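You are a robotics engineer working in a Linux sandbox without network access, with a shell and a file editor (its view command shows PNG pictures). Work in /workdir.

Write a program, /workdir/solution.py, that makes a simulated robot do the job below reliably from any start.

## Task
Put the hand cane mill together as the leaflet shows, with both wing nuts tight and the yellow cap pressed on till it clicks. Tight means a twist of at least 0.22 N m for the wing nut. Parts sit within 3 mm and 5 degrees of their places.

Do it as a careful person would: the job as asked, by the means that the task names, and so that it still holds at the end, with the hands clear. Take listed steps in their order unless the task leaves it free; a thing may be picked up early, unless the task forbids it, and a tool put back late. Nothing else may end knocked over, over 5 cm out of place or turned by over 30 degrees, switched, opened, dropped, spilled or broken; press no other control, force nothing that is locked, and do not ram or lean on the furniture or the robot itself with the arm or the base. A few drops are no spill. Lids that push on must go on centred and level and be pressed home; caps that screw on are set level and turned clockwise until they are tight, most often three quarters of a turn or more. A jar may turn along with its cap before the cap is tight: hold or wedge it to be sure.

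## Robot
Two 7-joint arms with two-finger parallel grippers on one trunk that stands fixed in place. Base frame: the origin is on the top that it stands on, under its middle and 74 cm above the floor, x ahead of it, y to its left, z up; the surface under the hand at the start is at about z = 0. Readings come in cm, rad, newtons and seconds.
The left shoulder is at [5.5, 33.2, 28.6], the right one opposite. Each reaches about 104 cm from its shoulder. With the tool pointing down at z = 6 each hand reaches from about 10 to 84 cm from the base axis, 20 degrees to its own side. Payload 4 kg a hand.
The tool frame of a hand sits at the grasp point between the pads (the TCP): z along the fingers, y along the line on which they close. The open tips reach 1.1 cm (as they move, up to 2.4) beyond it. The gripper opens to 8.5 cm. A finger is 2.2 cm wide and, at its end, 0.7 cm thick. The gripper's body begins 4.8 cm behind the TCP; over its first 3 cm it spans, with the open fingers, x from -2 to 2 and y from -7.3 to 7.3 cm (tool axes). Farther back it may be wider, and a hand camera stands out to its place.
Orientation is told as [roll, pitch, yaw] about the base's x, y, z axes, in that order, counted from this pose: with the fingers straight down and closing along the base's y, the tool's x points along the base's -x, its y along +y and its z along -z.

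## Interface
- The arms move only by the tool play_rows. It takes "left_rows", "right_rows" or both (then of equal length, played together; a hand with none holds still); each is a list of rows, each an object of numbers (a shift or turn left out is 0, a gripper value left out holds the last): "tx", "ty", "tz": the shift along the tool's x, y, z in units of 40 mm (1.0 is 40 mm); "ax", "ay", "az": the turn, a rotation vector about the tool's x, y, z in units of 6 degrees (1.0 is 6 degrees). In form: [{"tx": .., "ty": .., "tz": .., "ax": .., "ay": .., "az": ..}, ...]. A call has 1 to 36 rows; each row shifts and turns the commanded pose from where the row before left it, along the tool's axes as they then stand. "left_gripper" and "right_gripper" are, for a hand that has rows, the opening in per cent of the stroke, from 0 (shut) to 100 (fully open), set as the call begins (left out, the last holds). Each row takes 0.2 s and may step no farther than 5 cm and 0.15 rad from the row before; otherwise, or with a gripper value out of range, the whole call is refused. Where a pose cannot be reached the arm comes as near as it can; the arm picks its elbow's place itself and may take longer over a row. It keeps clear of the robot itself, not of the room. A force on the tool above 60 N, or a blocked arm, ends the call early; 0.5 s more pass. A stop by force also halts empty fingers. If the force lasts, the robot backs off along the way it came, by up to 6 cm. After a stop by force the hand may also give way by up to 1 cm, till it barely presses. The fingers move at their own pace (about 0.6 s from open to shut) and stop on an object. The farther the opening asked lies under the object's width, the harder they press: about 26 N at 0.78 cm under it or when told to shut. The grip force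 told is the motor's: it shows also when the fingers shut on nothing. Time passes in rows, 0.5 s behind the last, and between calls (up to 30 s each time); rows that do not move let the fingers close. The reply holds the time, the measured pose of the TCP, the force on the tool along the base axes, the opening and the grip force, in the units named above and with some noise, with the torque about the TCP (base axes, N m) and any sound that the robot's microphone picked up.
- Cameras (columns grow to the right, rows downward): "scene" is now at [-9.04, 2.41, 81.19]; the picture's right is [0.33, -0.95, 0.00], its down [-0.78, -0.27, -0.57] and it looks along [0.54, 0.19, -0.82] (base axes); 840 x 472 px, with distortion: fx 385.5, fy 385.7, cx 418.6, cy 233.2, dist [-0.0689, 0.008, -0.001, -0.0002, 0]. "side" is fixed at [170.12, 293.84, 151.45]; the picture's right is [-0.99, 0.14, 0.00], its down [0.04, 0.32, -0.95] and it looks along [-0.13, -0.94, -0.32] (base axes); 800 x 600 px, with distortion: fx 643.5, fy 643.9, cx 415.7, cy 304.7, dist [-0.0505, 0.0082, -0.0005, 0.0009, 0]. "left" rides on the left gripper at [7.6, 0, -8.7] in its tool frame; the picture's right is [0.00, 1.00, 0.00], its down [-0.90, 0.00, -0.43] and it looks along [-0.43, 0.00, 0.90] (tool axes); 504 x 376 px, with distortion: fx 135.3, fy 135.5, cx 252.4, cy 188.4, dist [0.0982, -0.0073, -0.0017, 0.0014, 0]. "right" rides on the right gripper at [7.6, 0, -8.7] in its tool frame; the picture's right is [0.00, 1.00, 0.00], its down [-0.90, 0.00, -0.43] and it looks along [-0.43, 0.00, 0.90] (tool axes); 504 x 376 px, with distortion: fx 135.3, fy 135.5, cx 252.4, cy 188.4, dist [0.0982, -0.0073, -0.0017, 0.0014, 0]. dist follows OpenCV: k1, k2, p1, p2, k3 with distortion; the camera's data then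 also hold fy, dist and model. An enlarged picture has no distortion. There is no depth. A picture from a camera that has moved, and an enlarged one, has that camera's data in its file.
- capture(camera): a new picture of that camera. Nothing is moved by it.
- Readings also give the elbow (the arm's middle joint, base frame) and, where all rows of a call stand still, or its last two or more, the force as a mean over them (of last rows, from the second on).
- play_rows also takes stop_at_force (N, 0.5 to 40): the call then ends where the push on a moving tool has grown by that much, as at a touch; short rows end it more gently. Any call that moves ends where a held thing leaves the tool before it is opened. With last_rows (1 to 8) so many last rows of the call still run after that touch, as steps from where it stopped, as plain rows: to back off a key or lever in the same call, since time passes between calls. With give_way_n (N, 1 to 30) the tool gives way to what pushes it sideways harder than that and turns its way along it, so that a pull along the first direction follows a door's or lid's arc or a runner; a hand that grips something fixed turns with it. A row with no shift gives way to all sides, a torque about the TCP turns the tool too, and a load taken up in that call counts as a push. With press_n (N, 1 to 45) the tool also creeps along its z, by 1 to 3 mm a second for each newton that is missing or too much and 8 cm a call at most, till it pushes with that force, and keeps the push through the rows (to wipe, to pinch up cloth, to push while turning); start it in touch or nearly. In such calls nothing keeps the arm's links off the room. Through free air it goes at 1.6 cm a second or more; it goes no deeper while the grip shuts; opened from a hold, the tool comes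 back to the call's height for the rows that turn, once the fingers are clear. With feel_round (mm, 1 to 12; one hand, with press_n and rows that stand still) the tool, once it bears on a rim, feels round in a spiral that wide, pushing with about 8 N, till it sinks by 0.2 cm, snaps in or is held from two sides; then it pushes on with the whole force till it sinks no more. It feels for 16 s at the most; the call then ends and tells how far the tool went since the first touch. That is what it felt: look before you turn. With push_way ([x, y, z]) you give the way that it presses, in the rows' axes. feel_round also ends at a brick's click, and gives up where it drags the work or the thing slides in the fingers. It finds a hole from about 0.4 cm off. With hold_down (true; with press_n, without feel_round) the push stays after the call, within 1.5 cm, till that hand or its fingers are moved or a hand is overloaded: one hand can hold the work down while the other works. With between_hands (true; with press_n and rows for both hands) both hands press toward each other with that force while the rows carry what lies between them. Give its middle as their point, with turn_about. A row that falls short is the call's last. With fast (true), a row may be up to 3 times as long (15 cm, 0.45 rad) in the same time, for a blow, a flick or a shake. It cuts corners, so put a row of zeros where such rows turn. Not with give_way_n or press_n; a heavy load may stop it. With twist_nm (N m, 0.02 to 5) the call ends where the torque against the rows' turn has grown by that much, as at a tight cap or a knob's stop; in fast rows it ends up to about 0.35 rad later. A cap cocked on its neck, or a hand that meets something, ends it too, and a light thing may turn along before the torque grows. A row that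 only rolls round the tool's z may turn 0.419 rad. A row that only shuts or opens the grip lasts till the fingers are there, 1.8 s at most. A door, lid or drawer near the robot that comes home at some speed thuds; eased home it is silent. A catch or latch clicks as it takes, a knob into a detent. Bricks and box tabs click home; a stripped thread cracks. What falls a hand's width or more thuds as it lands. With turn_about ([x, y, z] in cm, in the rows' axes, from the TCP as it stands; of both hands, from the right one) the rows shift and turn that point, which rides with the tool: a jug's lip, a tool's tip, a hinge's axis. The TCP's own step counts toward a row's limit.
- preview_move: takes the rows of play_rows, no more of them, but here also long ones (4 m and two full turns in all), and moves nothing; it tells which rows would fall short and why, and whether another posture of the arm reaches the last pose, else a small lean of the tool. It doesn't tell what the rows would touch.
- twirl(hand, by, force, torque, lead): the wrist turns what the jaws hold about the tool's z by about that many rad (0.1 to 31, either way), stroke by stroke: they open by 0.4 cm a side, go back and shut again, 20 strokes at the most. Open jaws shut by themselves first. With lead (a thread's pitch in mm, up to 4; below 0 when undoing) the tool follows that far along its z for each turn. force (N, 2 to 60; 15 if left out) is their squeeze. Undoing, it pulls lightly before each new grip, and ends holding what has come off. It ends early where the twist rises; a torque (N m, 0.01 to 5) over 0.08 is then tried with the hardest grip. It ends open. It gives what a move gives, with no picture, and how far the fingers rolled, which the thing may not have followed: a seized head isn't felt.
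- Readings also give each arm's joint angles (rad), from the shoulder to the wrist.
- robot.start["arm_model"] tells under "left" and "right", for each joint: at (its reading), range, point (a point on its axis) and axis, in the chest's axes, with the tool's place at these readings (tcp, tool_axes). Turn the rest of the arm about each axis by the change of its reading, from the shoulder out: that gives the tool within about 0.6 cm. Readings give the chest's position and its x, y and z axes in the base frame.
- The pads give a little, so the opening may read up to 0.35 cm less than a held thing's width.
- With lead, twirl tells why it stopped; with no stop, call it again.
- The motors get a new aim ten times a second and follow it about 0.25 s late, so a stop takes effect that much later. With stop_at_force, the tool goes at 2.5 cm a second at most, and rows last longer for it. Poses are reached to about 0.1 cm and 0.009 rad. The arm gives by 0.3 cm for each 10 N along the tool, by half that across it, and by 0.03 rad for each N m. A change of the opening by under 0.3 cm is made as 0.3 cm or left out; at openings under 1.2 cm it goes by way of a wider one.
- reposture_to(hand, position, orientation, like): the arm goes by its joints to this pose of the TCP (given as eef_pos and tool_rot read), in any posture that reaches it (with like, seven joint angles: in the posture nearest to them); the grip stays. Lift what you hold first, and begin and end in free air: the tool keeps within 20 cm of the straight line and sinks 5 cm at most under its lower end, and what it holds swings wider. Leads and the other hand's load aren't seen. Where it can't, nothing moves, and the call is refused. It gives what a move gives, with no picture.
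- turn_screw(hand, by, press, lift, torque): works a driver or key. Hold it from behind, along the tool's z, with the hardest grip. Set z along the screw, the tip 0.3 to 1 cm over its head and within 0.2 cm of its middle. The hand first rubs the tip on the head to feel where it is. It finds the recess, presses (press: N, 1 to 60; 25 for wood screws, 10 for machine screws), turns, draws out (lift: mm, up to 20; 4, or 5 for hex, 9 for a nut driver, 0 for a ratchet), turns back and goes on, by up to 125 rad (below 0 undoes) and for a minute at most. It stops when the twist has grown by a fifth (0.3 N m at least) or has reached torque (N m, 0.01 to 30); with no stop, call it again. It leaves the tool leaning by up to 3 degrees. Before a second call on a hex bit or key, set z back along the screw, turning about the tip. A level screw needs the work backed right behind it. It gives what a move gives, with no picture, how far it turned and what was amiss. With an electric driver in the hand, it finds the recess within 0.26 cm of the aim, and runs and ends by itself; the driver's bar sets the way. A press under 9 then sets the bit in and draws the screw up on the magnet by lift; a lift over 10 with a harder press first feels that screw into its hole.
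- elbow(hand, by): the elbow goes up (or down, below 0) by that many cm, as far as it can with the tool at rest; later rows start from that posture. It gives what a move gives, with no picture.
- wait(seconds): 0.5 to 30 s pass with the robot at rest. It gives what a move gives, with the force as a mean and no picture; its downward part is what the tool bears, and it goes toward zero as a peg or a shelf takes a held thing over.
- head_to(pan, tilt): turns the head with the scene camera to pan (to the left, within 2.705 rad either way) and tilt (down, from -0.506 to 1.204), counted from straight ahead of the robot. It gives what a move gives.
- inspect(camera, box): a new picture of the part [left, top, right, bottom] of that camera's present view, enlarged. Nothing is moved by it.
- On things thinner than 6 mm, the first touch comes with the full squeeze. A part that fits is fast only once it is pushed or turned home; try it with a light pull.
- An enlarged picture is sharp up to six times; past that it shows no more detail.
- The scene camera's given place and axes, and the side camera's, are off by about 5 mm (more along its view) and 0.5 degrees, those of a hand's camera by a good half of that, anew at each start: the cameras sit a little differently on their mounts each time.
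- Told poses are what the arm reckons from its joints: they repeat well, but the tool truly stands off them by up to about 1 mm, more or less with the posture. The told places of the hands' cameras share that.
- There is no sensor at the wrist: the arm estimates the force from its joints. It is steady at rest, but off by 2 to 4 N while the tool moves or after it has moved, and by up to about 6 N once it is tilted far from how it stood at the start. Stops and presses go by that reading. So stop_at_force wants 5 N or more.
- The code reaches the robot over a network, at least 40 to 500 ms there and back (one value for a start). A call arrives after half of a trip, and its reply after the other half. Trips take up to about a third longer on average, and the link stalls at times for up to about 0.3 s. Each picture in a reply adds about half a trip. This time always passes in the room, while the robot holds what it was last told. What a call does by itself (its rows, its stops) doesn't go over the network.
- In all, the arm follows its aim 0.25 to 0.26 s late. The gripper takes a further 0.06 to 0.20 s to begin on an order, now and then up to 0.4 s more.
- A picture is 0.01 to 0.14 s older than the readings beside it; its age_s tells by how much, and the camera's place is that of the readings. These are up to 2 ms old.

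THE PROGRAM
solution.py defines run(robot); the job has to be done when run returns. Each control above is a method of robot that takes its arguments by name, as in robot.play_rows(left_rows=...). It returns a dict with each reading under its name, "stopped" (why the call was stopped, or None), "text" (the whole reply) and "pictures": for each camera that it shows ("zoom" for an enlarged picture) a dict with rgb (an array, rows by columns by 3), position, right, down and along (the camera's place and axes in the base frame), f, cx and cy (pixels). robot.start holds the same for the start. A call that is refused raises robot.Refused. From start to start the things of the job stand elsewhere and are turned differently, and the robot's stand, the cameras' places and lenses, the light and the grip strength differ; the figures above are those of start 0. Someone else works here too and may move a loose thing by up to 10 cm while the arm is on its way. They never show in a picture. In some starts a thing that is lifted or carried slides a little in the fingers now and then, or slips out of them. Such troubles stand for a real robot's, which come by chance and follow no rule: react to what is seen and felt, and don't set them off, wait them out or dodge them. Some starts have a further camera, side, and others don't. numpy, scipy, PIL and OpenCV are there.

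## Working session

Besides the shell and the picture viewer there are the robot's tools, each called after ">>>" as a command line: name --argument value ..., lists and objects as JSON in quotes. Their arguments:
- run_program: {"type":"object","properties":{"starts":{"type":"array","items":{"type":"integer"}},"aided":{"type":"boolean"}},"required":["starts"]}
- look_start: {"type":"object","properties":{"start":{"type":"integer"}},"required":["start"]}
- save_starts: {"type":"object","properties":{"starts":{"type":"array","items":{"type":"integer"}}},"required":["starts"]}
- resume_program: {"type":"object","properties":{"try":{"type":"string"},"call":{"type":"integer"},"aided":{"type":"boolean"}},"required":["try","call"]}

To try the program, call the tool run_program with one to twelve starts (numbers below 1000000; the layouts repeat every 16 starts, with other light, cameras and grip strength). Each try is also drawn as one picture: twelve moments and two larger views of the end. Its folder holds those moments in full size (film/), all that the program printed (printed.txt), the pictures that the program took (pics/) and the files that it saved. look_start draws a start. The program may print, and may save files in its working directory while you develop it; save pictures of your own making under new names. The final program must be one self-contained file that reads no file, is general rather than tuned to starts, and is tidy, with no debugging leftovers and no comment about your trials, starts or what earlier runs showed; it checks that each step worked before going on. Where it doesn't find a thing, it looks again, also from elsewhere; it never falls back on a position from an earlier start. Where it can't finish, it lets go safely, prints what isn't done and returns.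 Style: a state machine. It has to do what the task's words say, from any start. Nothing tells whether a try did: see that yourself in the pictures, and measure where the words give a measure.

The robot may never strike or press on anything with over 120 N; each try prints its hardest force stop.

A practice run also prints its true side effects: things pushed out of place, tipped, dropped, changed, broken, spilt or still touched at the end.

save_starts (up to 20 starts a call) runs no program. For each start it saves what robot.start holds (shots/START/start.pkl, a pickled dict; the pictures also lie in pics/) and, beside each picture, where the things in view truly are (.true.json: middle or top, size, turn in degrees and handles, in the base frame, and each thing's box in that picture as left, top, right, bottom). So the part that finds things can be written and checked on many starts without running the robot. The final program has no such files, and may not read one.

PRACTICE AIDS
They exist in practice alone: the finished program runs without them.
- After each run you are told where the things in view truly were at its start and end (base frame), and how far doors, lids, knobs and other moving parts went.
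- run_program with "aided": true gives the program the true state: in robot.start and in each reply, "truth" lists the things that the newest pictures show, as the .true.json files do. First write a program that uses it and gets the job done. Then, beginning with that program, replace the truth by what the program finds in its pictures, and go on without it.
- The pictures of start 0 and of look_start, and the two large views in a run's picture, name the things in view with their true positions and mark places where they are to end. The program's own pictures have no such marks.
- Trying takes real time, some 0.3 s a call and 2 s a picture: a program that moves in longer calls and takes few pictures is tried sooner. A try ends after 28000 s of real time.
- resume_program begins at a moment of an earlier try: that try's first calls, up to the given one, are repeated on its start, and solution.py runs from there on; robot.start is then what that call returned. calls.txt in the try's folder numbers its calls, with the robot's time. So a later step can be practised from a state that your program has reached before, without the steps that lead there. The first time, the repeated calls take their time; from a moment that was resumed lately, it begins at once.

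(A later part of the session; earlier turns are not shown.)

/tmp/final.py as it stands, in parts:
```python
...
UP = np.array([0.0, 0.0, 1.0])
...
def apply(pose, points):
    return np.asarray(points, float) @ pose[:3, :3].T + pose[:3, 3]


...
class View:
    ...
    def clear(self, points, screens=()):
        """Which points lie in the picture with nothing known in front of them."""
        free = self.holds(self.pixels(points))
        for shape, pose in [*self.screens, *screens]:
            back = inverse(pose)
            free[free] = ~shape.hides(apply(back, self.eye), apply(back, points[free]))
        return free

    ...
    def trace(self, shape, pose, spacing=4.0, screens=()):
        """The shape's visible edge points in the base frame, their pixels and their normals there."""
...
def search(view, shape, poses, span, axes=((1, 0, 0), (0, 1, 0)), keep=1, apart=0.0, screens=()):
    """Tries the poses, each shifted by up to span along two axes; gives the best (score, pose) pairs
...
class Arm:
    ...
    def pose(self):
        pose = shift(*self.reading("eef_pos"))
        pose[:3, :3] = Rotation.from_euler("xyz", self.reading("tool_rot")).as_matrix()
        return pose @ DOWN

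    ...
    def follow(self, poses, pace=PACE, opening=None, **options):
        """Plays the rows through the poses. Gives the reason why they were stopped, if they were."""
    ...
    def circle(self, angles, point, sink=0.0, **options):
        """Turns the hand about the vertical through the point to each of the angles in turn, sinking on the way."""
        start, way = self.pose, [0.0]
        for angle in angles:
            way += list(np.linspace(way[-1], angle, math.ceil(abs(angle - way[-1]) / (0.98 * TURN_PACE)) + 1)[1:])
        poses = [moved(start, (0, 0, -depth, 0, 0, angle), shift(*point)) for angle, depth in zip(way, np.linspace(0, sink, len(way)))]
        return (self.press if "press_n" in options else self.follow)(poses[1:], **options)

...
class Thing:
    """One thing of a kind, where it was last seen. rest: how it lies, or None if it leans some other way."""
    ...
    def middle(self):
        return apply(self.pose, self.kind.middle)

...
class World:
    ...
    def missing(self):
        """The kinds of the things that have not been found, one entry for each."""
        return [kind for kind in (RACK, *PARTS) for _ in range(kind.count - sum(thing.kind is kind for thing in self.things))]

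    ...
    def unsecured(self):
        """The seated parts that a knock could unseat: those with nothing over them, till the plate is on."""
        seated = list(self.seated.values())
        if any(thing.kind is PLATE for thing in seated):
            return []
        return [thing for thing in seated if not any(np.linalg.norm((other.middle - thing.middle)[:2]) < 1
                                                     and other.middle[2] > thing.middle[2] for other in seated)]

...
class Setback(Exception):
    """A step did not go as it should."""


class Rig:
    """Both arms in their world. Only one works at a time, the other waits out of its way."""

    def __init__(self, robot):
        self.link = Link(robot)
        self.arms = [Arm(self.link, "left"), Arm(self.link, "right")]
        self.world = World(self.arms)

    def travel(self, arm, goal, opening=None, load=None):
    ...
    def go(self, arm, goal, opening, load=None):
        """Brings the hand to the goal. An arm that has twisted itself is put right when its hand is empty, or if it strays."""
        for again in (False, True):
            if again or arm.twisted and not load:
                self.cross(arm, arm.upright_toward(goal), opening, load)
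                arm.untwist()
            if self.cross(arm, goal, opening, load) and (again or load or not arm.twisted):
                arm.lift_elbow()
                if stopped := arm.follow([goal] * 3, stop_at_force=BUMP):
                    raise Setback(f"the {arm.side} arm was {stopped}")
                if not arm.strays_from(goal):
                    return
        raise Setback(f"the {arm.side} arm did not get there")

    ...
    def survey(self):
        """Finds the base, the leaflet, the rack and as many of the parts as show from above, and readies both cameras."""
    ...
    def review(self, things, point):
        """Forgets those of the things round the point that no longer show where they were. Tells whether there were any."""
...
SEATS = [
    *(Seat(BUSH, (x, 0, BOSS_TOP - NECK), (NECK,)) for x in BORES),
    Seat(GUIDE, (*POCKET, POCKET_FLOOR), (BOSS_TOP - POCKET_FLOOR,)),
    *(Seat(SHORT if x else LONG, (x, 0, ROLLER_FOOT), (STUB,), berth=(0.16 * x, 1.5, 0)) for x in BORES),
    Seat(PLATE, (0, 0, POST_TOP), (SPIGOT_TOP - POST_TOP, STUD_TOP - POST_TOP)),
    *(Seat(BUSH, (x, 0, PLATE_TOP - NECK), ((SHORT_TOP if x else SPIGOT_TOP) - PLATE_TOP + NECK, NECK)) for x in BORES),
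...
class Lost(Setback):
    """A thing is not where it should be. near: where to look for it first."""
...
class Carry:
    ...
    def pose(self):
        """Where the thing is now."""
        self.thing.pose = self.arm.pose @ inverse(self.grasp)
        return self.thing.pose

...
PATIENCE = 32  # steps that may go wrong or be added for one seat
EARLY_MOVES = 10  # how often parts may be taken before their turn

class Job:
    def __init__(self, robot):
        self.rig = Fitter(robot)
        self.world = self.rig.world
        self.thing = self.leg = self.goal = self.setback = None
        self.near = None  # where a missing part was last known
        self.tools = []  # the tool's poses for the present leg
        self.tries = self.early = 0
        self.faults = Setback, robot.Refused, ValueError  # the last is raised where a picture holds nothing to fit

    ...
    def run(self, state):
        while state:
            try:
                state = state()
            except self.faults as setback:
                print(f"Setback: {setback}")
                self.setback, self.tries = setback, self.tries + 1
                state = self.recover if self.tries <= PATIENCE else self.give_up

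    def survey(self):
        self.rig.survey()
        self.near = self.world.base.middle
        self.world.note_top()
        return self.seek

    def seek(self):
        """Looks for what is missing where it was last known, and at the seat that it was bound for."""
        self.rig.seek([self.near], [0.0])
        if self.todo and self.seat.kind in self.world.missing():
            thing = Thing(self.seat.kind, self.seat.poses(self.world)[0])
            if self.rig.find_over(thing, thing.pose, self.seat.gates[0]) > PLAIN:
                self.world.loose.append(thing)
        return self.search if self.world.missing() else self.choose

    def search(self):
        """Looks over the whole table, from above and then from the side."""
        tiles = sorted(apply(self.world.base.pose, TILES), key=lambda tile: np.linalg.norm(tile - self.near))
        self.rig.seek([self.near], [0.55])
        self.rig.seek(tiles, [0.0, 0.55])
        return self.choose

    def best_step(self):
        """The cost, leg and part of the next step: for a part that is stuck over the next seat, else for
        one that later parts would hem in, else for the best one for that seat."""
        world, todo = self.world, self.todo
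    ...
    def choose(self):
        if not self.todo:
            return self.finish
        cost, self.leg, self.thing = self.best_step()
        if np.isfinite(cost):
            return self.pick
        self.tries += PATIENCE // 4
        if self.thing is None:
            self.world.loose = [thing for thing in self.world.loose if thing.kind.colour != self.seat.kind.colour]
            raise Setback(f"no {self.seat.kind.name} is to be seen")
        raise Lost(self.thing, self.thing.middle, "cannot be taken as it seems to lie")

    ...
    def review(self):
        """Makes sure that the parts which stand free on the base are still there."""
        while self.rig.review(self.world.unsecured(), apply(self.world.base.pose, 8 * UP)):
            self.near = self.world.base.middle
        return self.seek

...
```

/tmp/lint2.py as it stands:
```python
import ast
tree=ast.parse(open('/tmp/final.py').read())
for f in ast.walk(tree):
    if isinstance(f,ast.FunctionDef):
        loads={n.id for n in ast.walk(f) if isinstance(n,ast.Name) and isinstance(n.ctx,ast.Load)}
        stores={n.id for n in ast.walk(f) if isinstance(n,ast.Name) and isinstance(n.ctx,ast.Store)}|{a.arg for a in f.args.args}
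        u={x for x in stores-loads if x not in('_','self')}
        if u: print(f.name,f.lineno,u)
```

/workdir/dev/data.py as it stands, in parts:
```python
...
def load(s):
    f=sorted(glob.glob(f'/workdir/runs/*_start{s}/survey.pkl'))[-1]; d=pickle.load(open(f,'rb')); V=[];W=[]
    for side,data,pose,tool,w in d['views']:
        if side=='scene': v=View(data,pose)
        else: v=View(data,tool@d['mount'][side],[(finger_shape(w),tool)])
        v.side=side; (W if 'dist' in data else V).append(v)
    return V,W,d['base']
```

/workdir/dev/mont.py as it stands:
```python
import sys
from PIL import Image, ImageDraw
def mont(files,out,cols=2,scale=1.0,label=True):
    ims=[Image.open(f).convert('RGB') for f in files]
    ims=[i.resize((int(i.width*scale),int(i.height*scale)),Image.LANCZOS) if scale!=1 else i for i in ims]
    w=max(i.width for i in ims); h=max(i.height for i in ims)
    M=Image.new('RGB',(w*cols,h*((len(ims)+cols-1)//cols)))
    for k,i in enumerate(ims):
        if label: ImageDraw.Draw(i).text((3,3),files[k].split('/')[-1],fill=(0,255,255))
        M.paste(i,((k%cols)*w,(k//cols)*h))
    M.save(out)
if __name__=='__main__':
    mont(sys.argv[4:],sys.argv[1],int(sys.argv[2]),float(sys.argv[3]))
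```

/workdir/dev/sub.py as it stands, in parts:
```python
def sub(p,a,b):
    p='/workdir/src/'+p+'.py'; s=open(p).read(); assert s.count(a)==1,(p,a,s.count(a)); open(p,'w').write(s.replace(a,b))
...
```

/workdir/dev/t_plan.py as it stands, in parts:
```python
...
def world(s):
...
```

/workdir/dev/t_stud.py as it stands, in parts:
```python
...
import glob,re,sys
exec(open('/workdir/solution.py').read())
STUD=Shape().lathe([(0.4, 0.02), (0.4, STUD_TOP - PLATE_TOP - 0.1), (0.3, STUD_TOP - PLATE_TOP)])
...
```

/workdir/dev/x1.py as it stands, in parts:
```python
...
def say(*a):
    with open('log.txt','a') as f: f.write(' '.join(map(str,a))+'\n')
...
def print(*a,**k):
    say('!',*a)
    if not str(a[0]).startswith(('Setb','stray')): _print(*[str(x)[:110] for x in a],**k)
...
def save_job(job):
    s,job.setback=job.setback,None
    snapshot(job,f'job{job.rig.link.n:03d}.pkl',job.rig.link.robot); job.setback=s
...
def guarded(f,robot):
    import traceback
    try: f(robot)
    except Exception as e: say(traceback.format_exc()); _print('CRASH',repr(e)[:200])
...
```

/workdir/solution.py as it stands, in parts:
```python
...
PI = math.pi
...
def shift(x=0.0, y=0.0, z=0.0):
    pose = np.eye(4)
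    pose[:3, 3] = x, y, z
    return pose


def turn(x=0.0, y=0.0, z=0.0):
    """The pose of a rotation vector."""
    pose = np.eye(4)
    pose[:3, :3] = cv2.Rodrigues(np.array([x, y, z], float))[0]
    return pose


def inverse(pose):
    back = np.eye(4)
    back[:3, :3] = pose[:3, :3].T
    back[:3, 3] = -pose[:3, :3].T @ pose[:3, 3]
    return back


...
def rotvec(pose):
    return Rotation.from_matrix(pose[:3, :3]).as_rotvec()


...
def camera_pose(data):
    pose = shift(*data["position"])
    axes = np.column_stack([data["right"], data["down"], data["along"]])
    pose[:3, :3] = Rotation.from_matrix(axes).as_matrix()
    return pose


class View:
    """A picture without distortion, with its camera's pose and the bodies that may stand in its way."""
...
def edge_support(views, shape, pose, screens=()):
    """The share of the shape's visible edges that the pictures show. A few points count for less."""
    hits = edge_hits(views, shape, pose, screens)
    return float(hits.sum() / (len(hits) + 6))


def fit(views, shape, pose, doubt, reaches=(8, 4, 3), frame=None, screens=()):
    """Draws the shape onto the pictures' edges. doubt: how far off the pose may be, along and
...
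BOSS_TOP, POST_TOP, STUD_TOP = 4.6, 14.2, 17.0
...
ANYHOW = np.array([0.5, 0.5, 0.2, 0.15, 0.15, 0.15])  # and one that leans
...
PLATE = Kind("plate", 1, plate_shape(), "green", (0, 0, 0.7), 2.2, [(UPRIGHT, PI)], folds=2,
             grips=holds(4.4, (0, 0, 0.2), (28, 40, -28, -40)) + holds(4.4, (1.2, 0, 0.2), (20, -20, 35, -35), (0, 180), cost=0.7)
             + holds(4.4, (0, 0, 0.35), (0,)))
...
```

View /workdir/runs/064_start108/film.png

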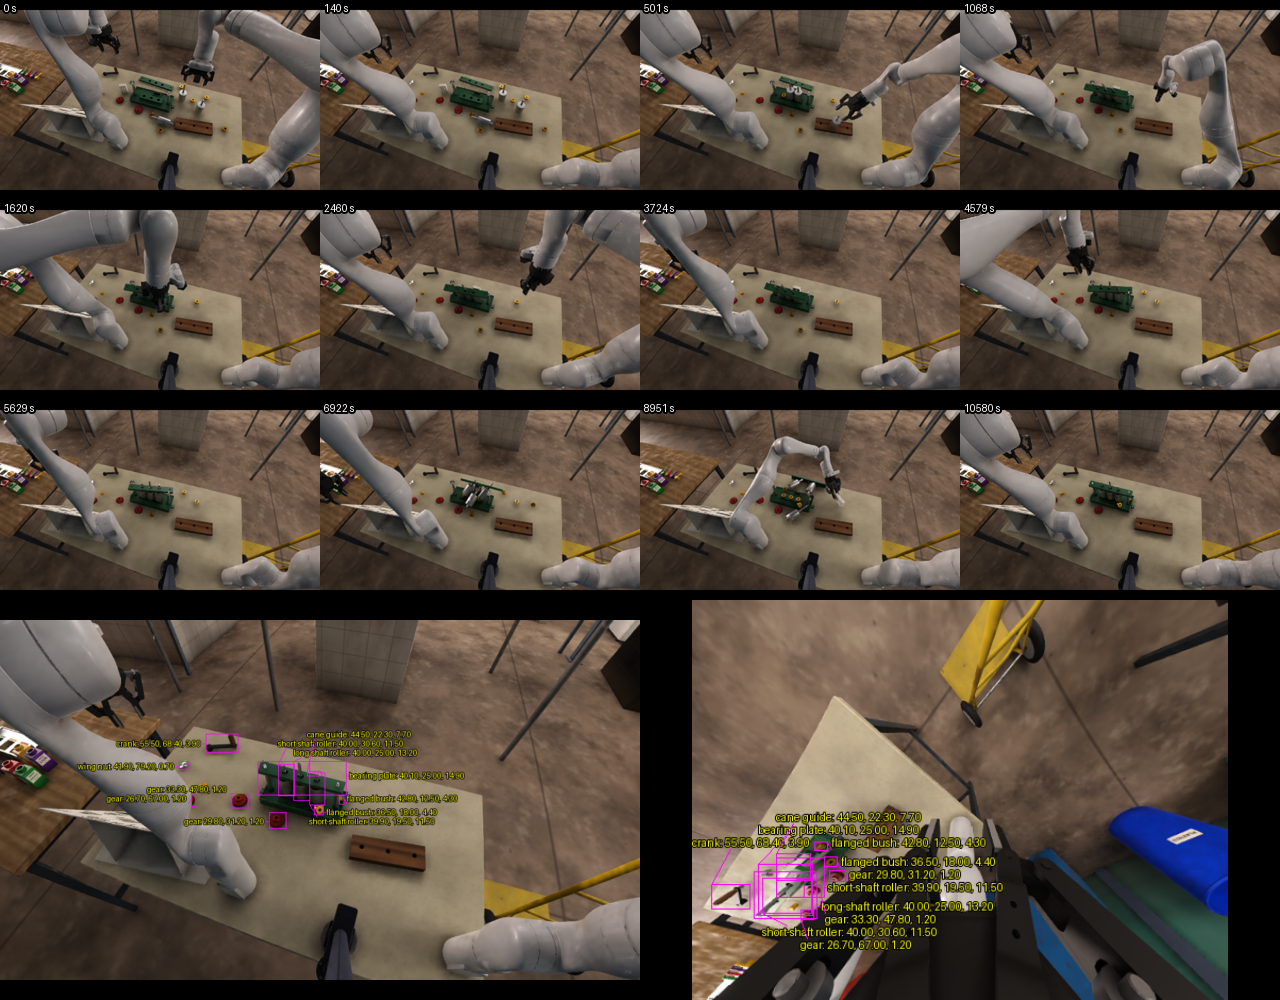

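```bash
cd /workdir/runs/064_start108; ls film; awk '$1>=195 && $1<=420 {printf "%s:%s:%s ", $1,int($2),substr($4,1,4)}' calls.txt; echo; ls pics | grep png | sort -n | sed -n 62,130p | tr '\n' ' '
```

```text
00_0s.png
01_140s.png
02_501s.png
03_1068s.png
04_1620s.png
05_2460s.png
06_3724s.png
07_4579s.png
08_5629s.png
09_6922s.png
10_8951s.png
11_10580s.png
195:507:play 196:514:play 197:517:play 198:517:insp 199:520:play 200:521:play 201:524:play 202:524:insp 203:529:play 204:537:play 205:537:insp 206:540:play 207:541:play 208:542:play 209:545:play 210:546:play 211:548:play 212:548:insp 213:553:play 214:554:play 215:555:insp 216:560:play 217:561:play 218:562:insp 219:566:play 220:568:play 221:570:play 222:570:insp 223:575:play 224:576:play 225:577:insp 226:581:play 227:585:play 228:589:play 229:591:play 230:591:insp 231:595:play 232:597:play 233:597:insp 234:601:play 235:602:play 236:602:insp 237:605:play 238:607:play 239:607:insp 240:610:play 241:611:play 242:612:insp 243:615:play 244:616:play 245:616:insp 246:619:play 247:621:play 248:621:insp 249:624:play 250:625:play 251:626:insp 252:629:play 253:630:play 254:631:insp 255:634:play 256:635:play 257:635:insp 258:639:play 259:640:play 260:641:insp 261:644:play 262:645:play 263:645:insp 264:649:play 265:651:play 266:651:insp 267:655:play 268:657:play 269:663:play 270:664:play 271:665:insp 272:669:play 273:670:play 274:670:insp 275:676:play 276:677:play 277:680:play 278:682:play 279:682:insp 280:687:play 281:689:play 282:689:insp 283:694:play 284:695:play 285:695:insp 286:699:play 287:700:play 288:700:insp 289:703:play 290:705:play 291:709:play 292:710:play 293:710:insp 294:715:play 295:717:play 296:719:play 297:720:play 298:721:insp 299:728:play 300:729:play 301:729:insp 302:733:play 303:734:play 304:734:insp 305:739:play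 306:741:play 307:745:play 308:746:play 309:747:insp 310:750:play 311:751:play 312:752:insp 313:756:play 314:757:play 315:760:play 316:762:play 317:762:insp 318:766:play 319:767:play 320:768:insp 321:772:play 322:775:elbo 323:777:play 324:777:insp 325:781:play 326:782:play 327:782:insp 328:788:play 329:790:play 330:790:insp 331:795:play 332:796:play 333:797:insp 334:802:play 335:803:play 336:803:insp 337:811:play 338:812:play 339:817:play 340:819:play 341:819:insp 342:821:play 343:823:play 344:825:play 345:825:insp 346:830:play 347:833:play 348:837:play 349:843:play 350:843:insp 351:846:play 352:847:play 353:848:play 354:849:play 355:851:play 356:852:play 357:852:insp 358:859:play 359:860:play 360:860:insp 361:866:play 362:867:play 363:870:play 364:872:play 365:872:insp 366:876:play 367:877:play 368:877:insp 369:880:play 370:882:play 371:882:insp 372:885:play 373:887:play 374:887:insp 375:890:play 376:892:play 377:892:insp 378:896:play 379:897:play 380:898:insp 381:902:play 382:903:play 383:910:play 384:911:play 385:911:insp 386:915:play 387:917:play 388:917:insp 389:923:play 390:924:play 391:927:play 392:928:play 393:928:insp 394:933:play 395:934:play 396:935:insp 397:939:play 398:941:play 399:941:insp 400:944:play 401:946:play 402:946:insp 403:949:play 404:951:play 405:954:play 406:956:play 407:956:insp 408:961:play 409:963:play 410:965:play 411:967:play 412:967:insp 413:974:play 414:975:play 415:976:insp 416:979:play 417:980:play 418:981:insp 419:986:play 420:987:play 
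271_zoom.png 274_zoom.png 277_zoom.png 280_zoom.png 283_zoom.png 286_zoom.png 290_zoom.png 293_zoom.png 296_zoom.png 299_zoom.png 302_zoom.png 305_zoom.png 311_zoom.png 314_zoom.png 319_zoom.png 322_zoom.png 326_zoom.png 329_zoom.png 334_zoom.png 339_zoom.png 342_zoom.png 346_zoom.png 351_zoom.png 354_zoom.png 359_zoom.png 362_zoom.png 367_zoom.png 370_zoom.png 373_zoom.png 376_zoom.png 379_zoom.png 385_zoom.png 389_zoom.png 394_zoom.png 401_zoom.png 404_zoom.png 410_zoom.png 413_zoom.png 416_zoom.png 419_zoom.png 422_zoom.png 425_zoom.png 431_zoom.png 434_zoom.png 439_zoom.png 442_zoom.png 445_zoom.png 448_zoom.png 453_zoom.png 459_zoom.png 462_zoom.png 465_zoom.png 470_zoom.png 473_zoom.png 478_zoom.png 482_zoom.png 485_zoom.png 488_zoom.png 491_zoom.png 494_zoom.png 497_zoom.png 502_zoom.png 507_zoom.png 514_zoom.png 519_zoom.png 522_zoom.png 527_zoom.png 530_zoom.png 534_zoom.png 
```

```bash
cd /workdir/runs/064_start108/pics; python3 /workdir/dev/mont.py /tmp/m108.jpg 6 0.55 $(ls | grep png | sort -n | sed -n 50,91p)
```

```text
(no output)
```

View /tmp/m108.jpg

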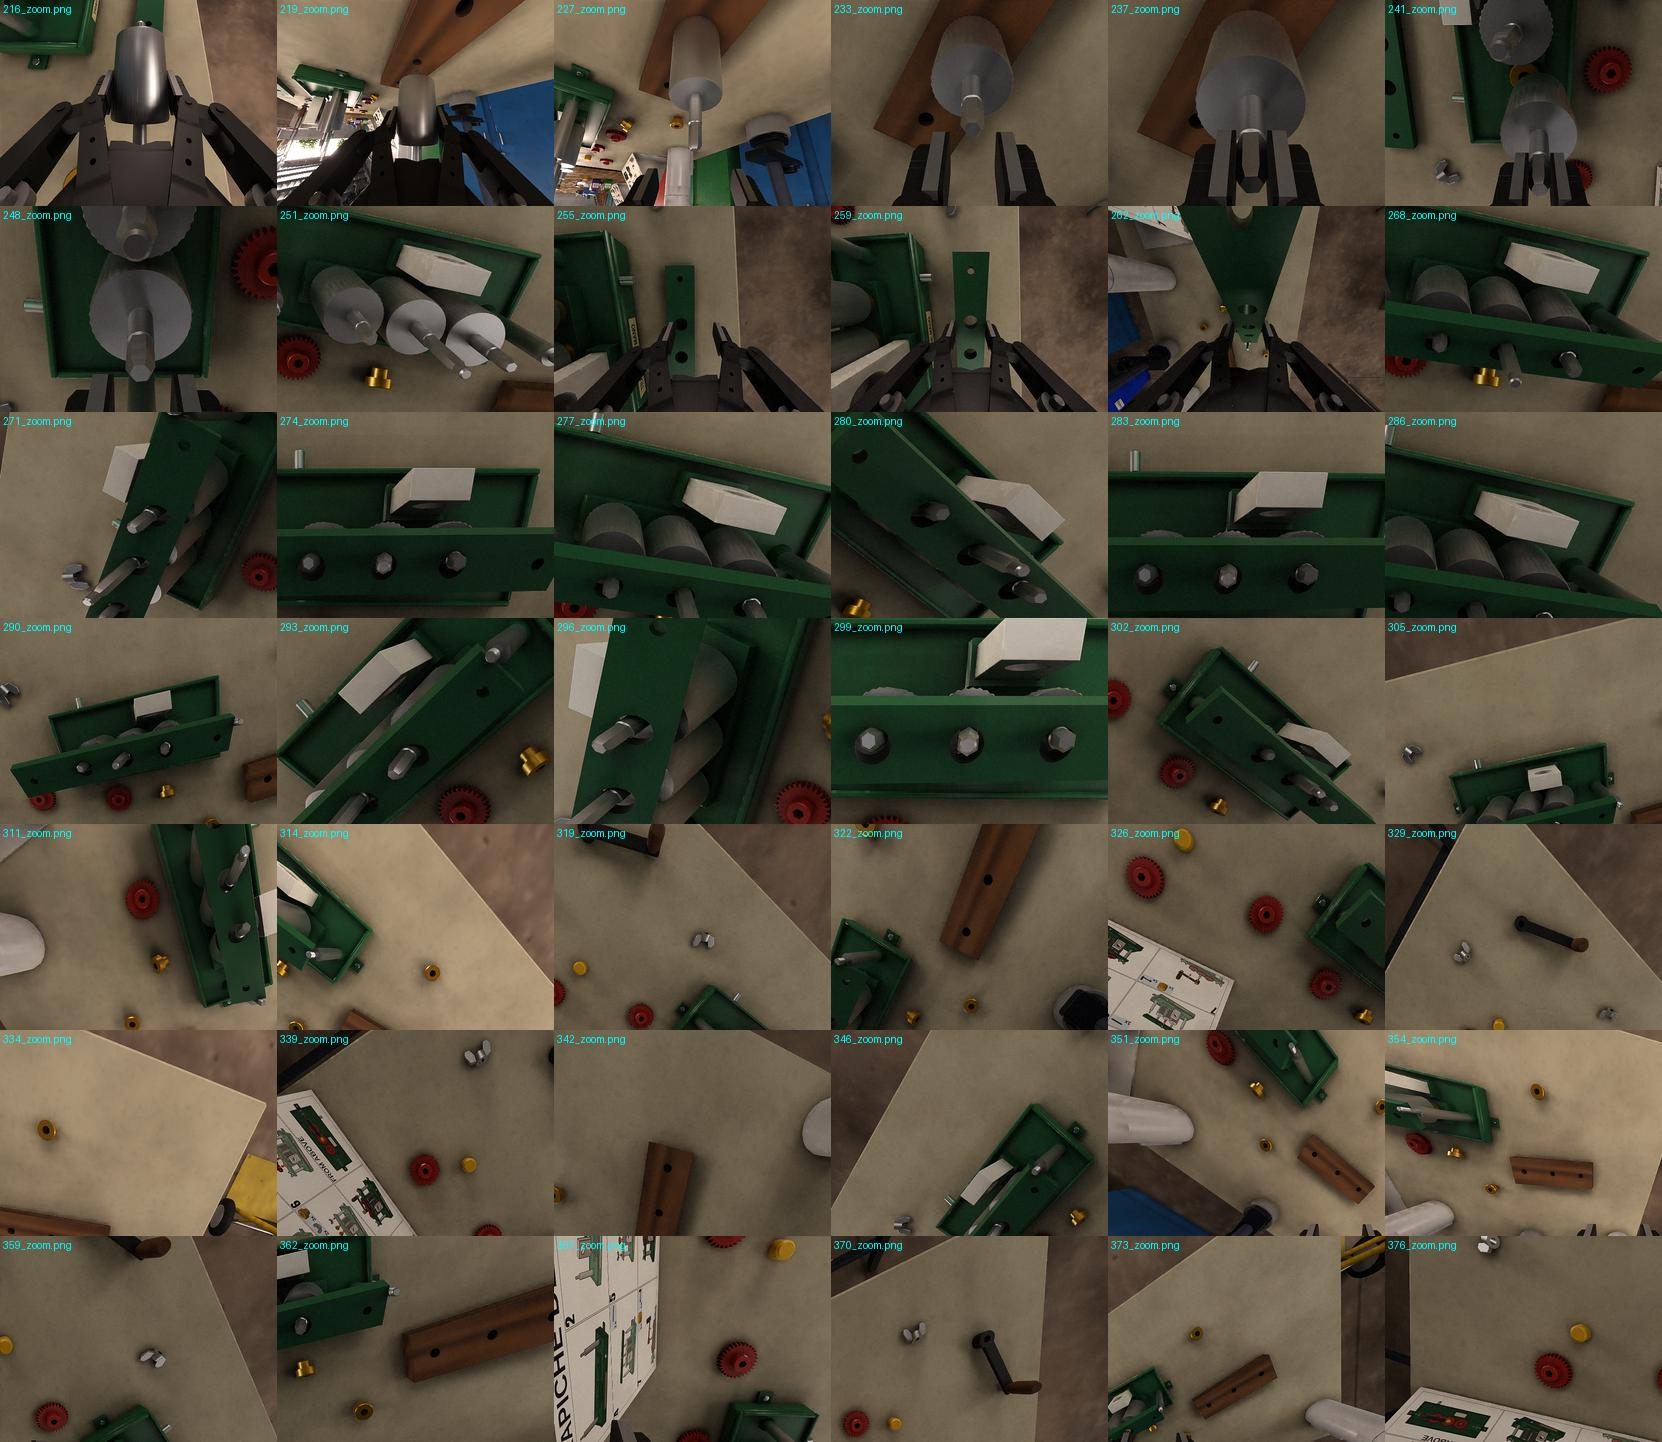

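```bash
cd /workdir; cat runs/064_start108/pics/274_zoom.json | head -c 700; echo; cat > /tmp/t108.py <<'EOF'
import json,time
exec(open('/workdir/solution.py').read())
np.set_printoptions(precision=2,suppress=True)
def V(n):
    d=json.load(open(f'/workdir/runs/064_start108/pics/{n}_zoom.json')); d['rgb']=cv2.imread(f'/workdir/runs/064_start108/pics/{n}_zoom.png')[...,::-1].copy()
    return View(d,camera_pose(d))
base=shift(40,25)@turn(z=PI/2)
goal=base@shift(z=POST_TOP)
views=[V(n) for n in (268,271,274,277,280,290,293,302)]
for rise in (1.4,2.8):
    p=fit(views,PLATE.shape,shift(z=rise)@goal,ANYHOW*2,(25,18,12,8,5,3))
    print((inverse(goal)@p)[:3,3],rotvec(inverse(goal)@p),[round(edge_support([v],PLATE.shape,p),2) for v in views])
EOF
python3 /tmp/t108.py
```

```text
{"position": [37.61, 32.82, 46.6], "right": [-0.0024, -1.0, -0.0057], "down": [-0.9032, -0.0003, 0.4291], "along": [-0.4291, 0.0062, -0.9032], "f": 638.1, "cx": 53.0, "cy": 597.8, "age_s": 0.09}
[-0.21 -0.07  1.57] [-0.18  0.01 -0.01] [0.18, 0.17, 0.14, 0.17, 0.2, 0.14, 0.17, 0.15]
[0.04 0.1  3.12] [0.01 0.03 0.01] [0.24, 0.13, 0.15, 0.2, 0.17, 0.13, 0.14, 0.13]
```

```bash
cd /workdir; cat >> /tmp/t108.py <<'EOF'
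res=[]
for v in (views[5],views[2]):
    poses=[goal@shift(z=r)@turn(x=a,y=b,z=c) for r in (0,1,2,3,4) for a in (-.3,0,.3) for b in (-.2,-.1,0,.1,.2) for c in (-.06,0,.06)]
    t=time.time(); S=search(v,PLATE.shape,poses,7,keep=6)
    for s,p in S:
        q=fit(views,PLATE.shape,p,ANYHOW*2,(18,12,8,5,3)); sup=[round(edge_support([w],PLATE.shape,q),2) for w in views]
        res.append((np.mean(sup),q)); print(round(s,2),(inverse(goal)@q)[:3,3],rotvec(inverse(goal)@q),sup)
    print(time.time()-t)
q=max(res,key=lambda r:r[0])[1]
ims=[]
for v in views:
    im=v.rgb.copy(); _,px,_=v.trace(PLATE.shape,q,5.0)
    for u,w in px: cv2.circle(im,(int(round(u)),int(round(w))),1,(255,0,255),-1)
    ims.append(cv2.resize(im,(504,376)))
cv2.imwrite('/tmp/m.jpg',np.vstack([np.hstack(ims[:4]),np.hstack(ims[4:])])[...,::-1])
EOF
python3 /tmp/t108.py
```

```text
[-0.21 -0.07  1.57] [-0.18  0.01 -0.01] [0.18, 0.17, 0.14, 0.17, 0.2, 0.14, 0.17, 0.15]
[0.04 0.1  3.12] [0.01 0.03 0.01] [0.24, 0.13, 0.15, 0.2, 0.17, 0.13, 0.14, 0.13]
0.52 [2.3  1.25 1.3 ] [-0.42 -0.1  -0.01] [0.93, 0.51, 0.22, 0.91, 0.77, 0.68, 0.68, 0.73]
0.5 [2.3  1.25 1.29] [-0.42 -0.1  -0.01] [0.93, 0.51, 0.22, 0.92, 0.77, 0.69, 0.68, 0.73]
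0.49 [2.3  1.25 1.3 ] [-0.42 -0.1  -0.01] [0.93, 0.51, 0.22, 0.91, 0.77, 0.68, 0.68, 0.73]
0.49 [2.3  1.25 1.29] [-0.42 -0.1  -0.01] [0.93, 0.52, 0.22, 0.92, 0.76, 0.69, 0.67, 0.73]
0.49 [2.3  1.25 1.3 ] [-0.42 -0.1  -0.01] [0.93, 0.5, 0.22, 0.91, 0.78, 0.68, 0.68, 0.73]
0.47 [3.39 1.48 1.12] [-0.22  0.03 -0.02] [0.17, 0.3, 0.22, 0.19, 0.6, 0.31, 0.3, 0.48]
1.1328649520874023
0.49 [2.3  1.25 1.3 ] [-0.42 -0.1  -0.01] [0.93, 0.5, 0.22, 0.91, 0.78, 0.68, 0.68, 0.73]
0.49 [2.3  1.25 1.3 ] [-0.42 -0.1  -0.01] [0.93, 0.5, 0.22, 0.91, 0.78, 0.68, 0.67, 0.73]
0.48 [2.3  1.25 1.3 ] [-0.42 -0.1  -0.01] [0.93, 0.51, 0.22, 0.91, 0.77, 0.68, 0.68, 0.73]
0.48 [2.3  1.25 1.3 ] [-0.42 -0.1  -0.01] [0.93, 0.51, 0.22, 0.91, 0.77, 0.68, 0.68, 0.73]
0.47 [2.3  1.25 1.3 ] [-0.42 -0.1  -0.01] [0.93, 0.5, 0.22, 0.91, 0.78, 0.68, 0.68, 0.73]
0.46 [2.09 2.41 3.26] [ 0.48 -0.09  0.04] [0.45, 0.17, 0.35, 0.69, 0.54, 0.34, 0.39, 0.43]
0.9986093044281006
```

View /tmp/m.jpg

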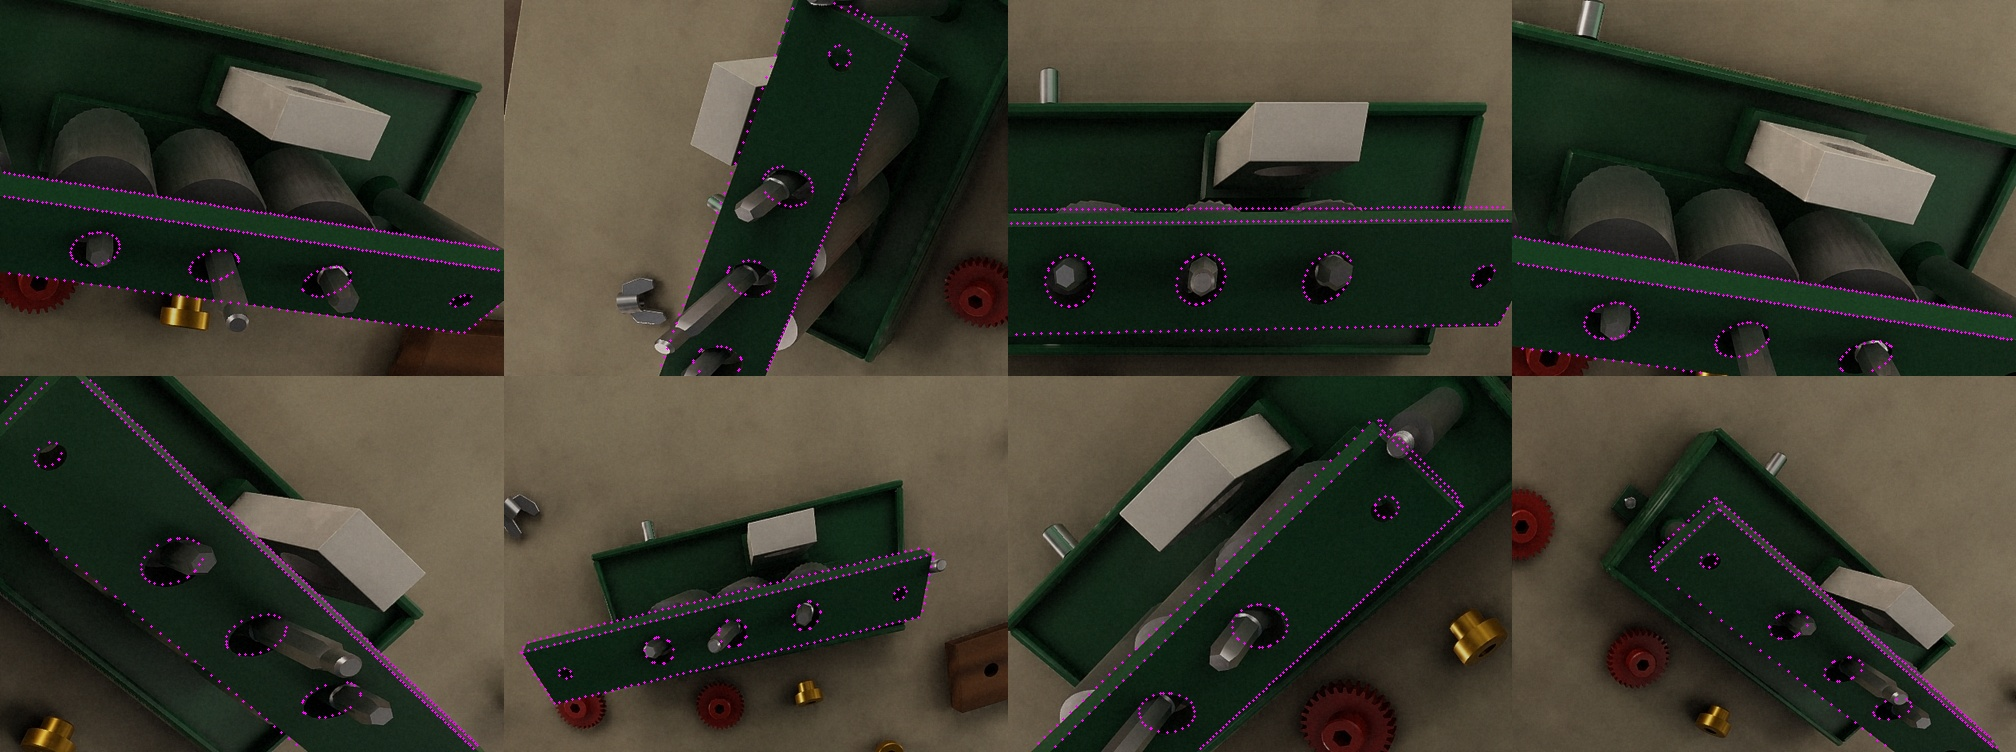

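```bash
cd /workdir; python3 - <<'EOF'
exec(open('/workdir/dev/sub.py').read())
sub('i_rig','''    """A step did not go as it should."""

''','''    """A step did not go as it should."""


class Bumped(Setback):
    """An arm has met something on a way that should have been clear."""


def cut_short(arm, why):
    return (Setback if "left the tool" in why else Bumped)(f"the {arm.side} arm was {why}")

''')
s=open('src/i_rig.py').read()
assert s.count('raise Setback(f"the {arm.side} arm was {stopped}")')==2
open('src/i_rig.py','w').write(s.replace('raise Setback(f"the {arm.side} arm was {stopped}")','raise cut_short(arm, stopped)'))
sub('l_job','''EARLY_MOVES = ''','''BUMP_WEIGHT = 11  # how many of them a bump counts for
EARLY_MOVES = ''')
sub('l_job','''        self.tries = self.early = 0
''','''        self.upset = False  # whether seated parts have left their places and are still to be found
        self.tries = self.early = 0
''')
sub('l_job','''self.tries + 1
                state =''','''self.tries + (BUMP_WEIGHT if isinstance(setback, Bumped) else 1)
                state =''')
sub('l_job','''    def seek(self):
        """Looks for what is missing where it was last known, and at the seat that it was bound for."""
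''','''    def look_nearby(self):
        """Looks for what is missing where it was last known, and at the seat that it was bound for."""
''')
sub('l_job','''                self.world.loose.append(thing)
        return self.search if''','''                self.world.loose.append(thing)

    def seek(self):
        self.look_nearby()
        return self.search if''')
sub('l_job','''        """Looks over the whole table, from above and then from the side."""
''','''        """Looks over the whole table, from above and then from the side. A mill that is upset in an unknown way is left alone."""
''')
sub('l_job','''        self.rig.seek(tiles, [0.0, 0.55])
        return self.choose
''','''        self.rig.seek(tiles, [0.0, 0.55])
        if self.upset and self.world.missing():
            print("Parts have left their places on the mill and are not to be found.")
            return self.give_up
        return self.choose
''')
sub('l_job','''            return self.finish
        save_job(self)  # DEV
''','''            return self.finish
        self.upset = False
        save_job(self)  # DEV
''')
sub('l_job','''        while self.rig.review(self.world.unsecured(), apply(self.world.base.pose, 8 * UP)):
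            self.near = self.world.base.middle
''','''        self.look_nearby()
        while self.rig.review(self.world.unsecured(), apply(self.world.base.pose, 8 * UP)):
            self.near, self.upset = self.world.base.middle, True
''')
EOF
python3 dev/build.py; cp solution.py /tmp/final.py; python3 /tmp/lint2.py; python3 /tmp/lint.py | grep -v "unused local"; diff dev/final_063.py solution.py
cat > /tmp/r108.py <<'EOF'
def run(robot):
    def f(robot):
        job=Job(robot); w=job.world
        arm=[a for a in job.rig.arms if a.pose[2,3]<40][0]
        arm.follow([shift(z=12)@arm.pose]*2,opening=5.2)
        job.survey()
        say('base',w.base.pose[:3,3],[(t.kind.name,t.middle.round(1)) for t in w.loose])
        w.loose=[t for t in w.loose if np.linalg.norm((t.middle-w.base.middle)[:2])>9]
        for seat in SEATS[:7]: w.seated[seat]=Thing(seat.kind,seat.poses(w)[0])
        say('missing',[k.name for k in w.missing()])
        job.setback=Lost(Thing(PLATE,w.base.pose),w.base.middle,'has slipped out')
        job.run(job.recover)
    guarded(f,robot)
EOF
python3 dev/build.py dev/hooks.py dev/x1.py /tmp/r108.py
```

```text
2139 lines
undefined set()
unused globals {'run'}
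unread attrs set()
triple blanks []
1388a1389,1396
> class Bumped(Setback):
>     """An arm has met something on a way that should have been clear."""
> 
> 
> def cut_short(arm, why):
>     return (Setback if "left the tool" in why else Bumped)(f"the {arm.side} arm was {why}")
> 
> 
1417c1425
<                     raise Setback(f"the {arm.side} arm was {stopped}")
---
>                     raise cut_short(arm, stopped)
1429c1437
<             raise Setback(f"the {arm.side} arm was {stopped}")
---
>             raise cut_short(arm, stopped)
1933a1942
> BUMP_WEIGHT = 11  # how many of them a bump counts for
1943a1953
>         self.upset = False  # whether seated parts have left their places and are still to be found
1961c1971
<                 self.setback, self.tries = setback, self.tries + 1
---
>                 self.setback, self.tries = setback, self.tries + (BUMP_WEIGHT if isinstance(setback, Bumped) else 1)
1970c1980
<     def seek(self):
---
>     def look_nearby(self):
1976a1987,1989
> 
>     def seek(self):
>         self.look_nearby()
1980c1993
<         """Looks over the whole table, from above and then from the side."""
---
>         """Looks over the whole table, from above and then from the side. A mill that is upset in an unknown way is left alone."""
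1983a1997,1999
>         if self.upset and self.world.missing():
>             print("Parts have left their places on the mill and are not to be found.")
>             return self.give_up
2005a2022
>         self.upset = False
2063a2081
>         self.look_nearby()
2065c2083
<             self.near = self.world.base.middle
---
>             self.near, self.upset = self.world.base.middle, True
2252 lines
```

>>> resume_program --try "064_start108" --call 228

```text
start 108: the program ran to its end; ended at 590 s after 0 calls; force stops 0; side effects: none; picture: runs/065_start108/film.png
truly, at the start (base frame, cm): flanged bush middle [29.4, 20.6, 1.3], turned -41.0 degrees; flanged bush middle [20.0, 11.6, 1.3], turned -86.0 degrees; flanged bush middle [54.7, -13.3, 1.3], turned -122.0 degrees; flanged bush middle [59.0, 7.0, 1.3], turned -105.0 degrees; flanged bush middle [49.2, -4.0, 1.3], turned 31.0 degrees; flanged bush middle [33.4, -27.9, 1.3], turned 58.0 degrees; short-shaft roller middle [26.7, 12.9, 2.6], turned 176.0 degrees; gear middle [29.8, 31.2, 1.2], turned -32.0 degrees; long-shaft roller middle [47.5, 4.2, 9.4], turned 77.0 degrees; gear middle [33.3, 47.8, 1.2], turned 96.0 degrees; short-shaft roller middle [41.5, -9.2, 7.7], turned 120.0 degrees; gear middle [26.7, 67.0, 1.2], turned -91.0 degrees; bearing plate middle [57.2, 27.5, 0.7], turned 85.0 degrees; crank middle [55.5, 68.4, 3.9], turned -68.0 degrees; cane guide middle [41.5, 47.8, 4.5], turned -69.0 degrees; wing nut middle [41.9, 79.2, 0.7], turned 179.0 degrees
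truly, at the end (base frame, cm): flanged bush middle [29.4, 20.6, 1.3], turned -41.0 degrees; flanged bush middle [20.0, 11.6, 1.3], turned -86.0 degrees; flanged bush middle [40.0, 25.1, 4.7], turned -85.0 degrees; flanged bush middle [40.0, 30.6, 4.8], turned -105.0 degrees; flanged bush middle [49.2, -4.0, 1.3], turned 31.0 degrees; short-shaft roller middle [39.4, 31.7, 11.7], turned -144.0 degrees; gear middle [29.8, 31.2, 1.2], turned -32.0 degrees; long-shaft roller middle [39.2, 26.6, 13.3], turned 150.0 degrees; gear middle [33.3, 47.8, 1.2], turned 96.0 degrees; short-shaft roller middle [39.4, 20.9, 11.7], turned -149.0 degrees; gear middle [26.7, 67.0, 1.2], turned -91.0 degrees; bearing plate middle [38.8, 27.4, 16.3], turned 91.0 degrees; crank middle [55.5, 68.4, 3.9], turned -68.0 degrees; cane guide middle [44.5, 22.3, 7.7], turned -90.0 degrees; wing nut middle [41.9, 79.2, 0.7], turned 179.0 degrees; wing nut middle [52.7, 46.8, 0.7], turned -60.0 degrees
CRASH KeyError('left')
```

```bash
cd /workdir/runs/064_start108/pics; for n in 255 259 262; do cat ${n}_zoom.json; echo; done; python3 /workdir/dev/mont.py /tmp/m.jpg 3 1.3 255_zoom.png 259_zoom.png 262_zoom.png
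```

```text
{"position": [57.4, 30.09, 15.8], "right": [0.9957, -0.0922, -0.0022], "down": [-0.0917, -0.9914, 0.0934], "along": [-0.0108, -0.0928, -0.9956], "f": 174.4, "cx": 253.3, "cy": 189.2, "age_s": 0.099}
{"position": [55.07, 29.47, 16.12], "right": [0.9971, -0.0756, 0.0022], "down": [-0.0755, -0.9923, 0.0979], "along": [-0.0053, -0.0979, -0.9952], "f": 154.8, "cx": 252.1, "cy": 189.3, "age_s": 0.079}
{"position": [39.94, 29.46, 36.88], "right": [1.0, -0.0055, 0.0074], "down": [-0.0073, -0.9647, 0.2634], "along": [0.0057, -0.2634, -0.9647], "f": 154.8, "cx": 253.6, "cy": 189.3, "age_s": 0.077}
```

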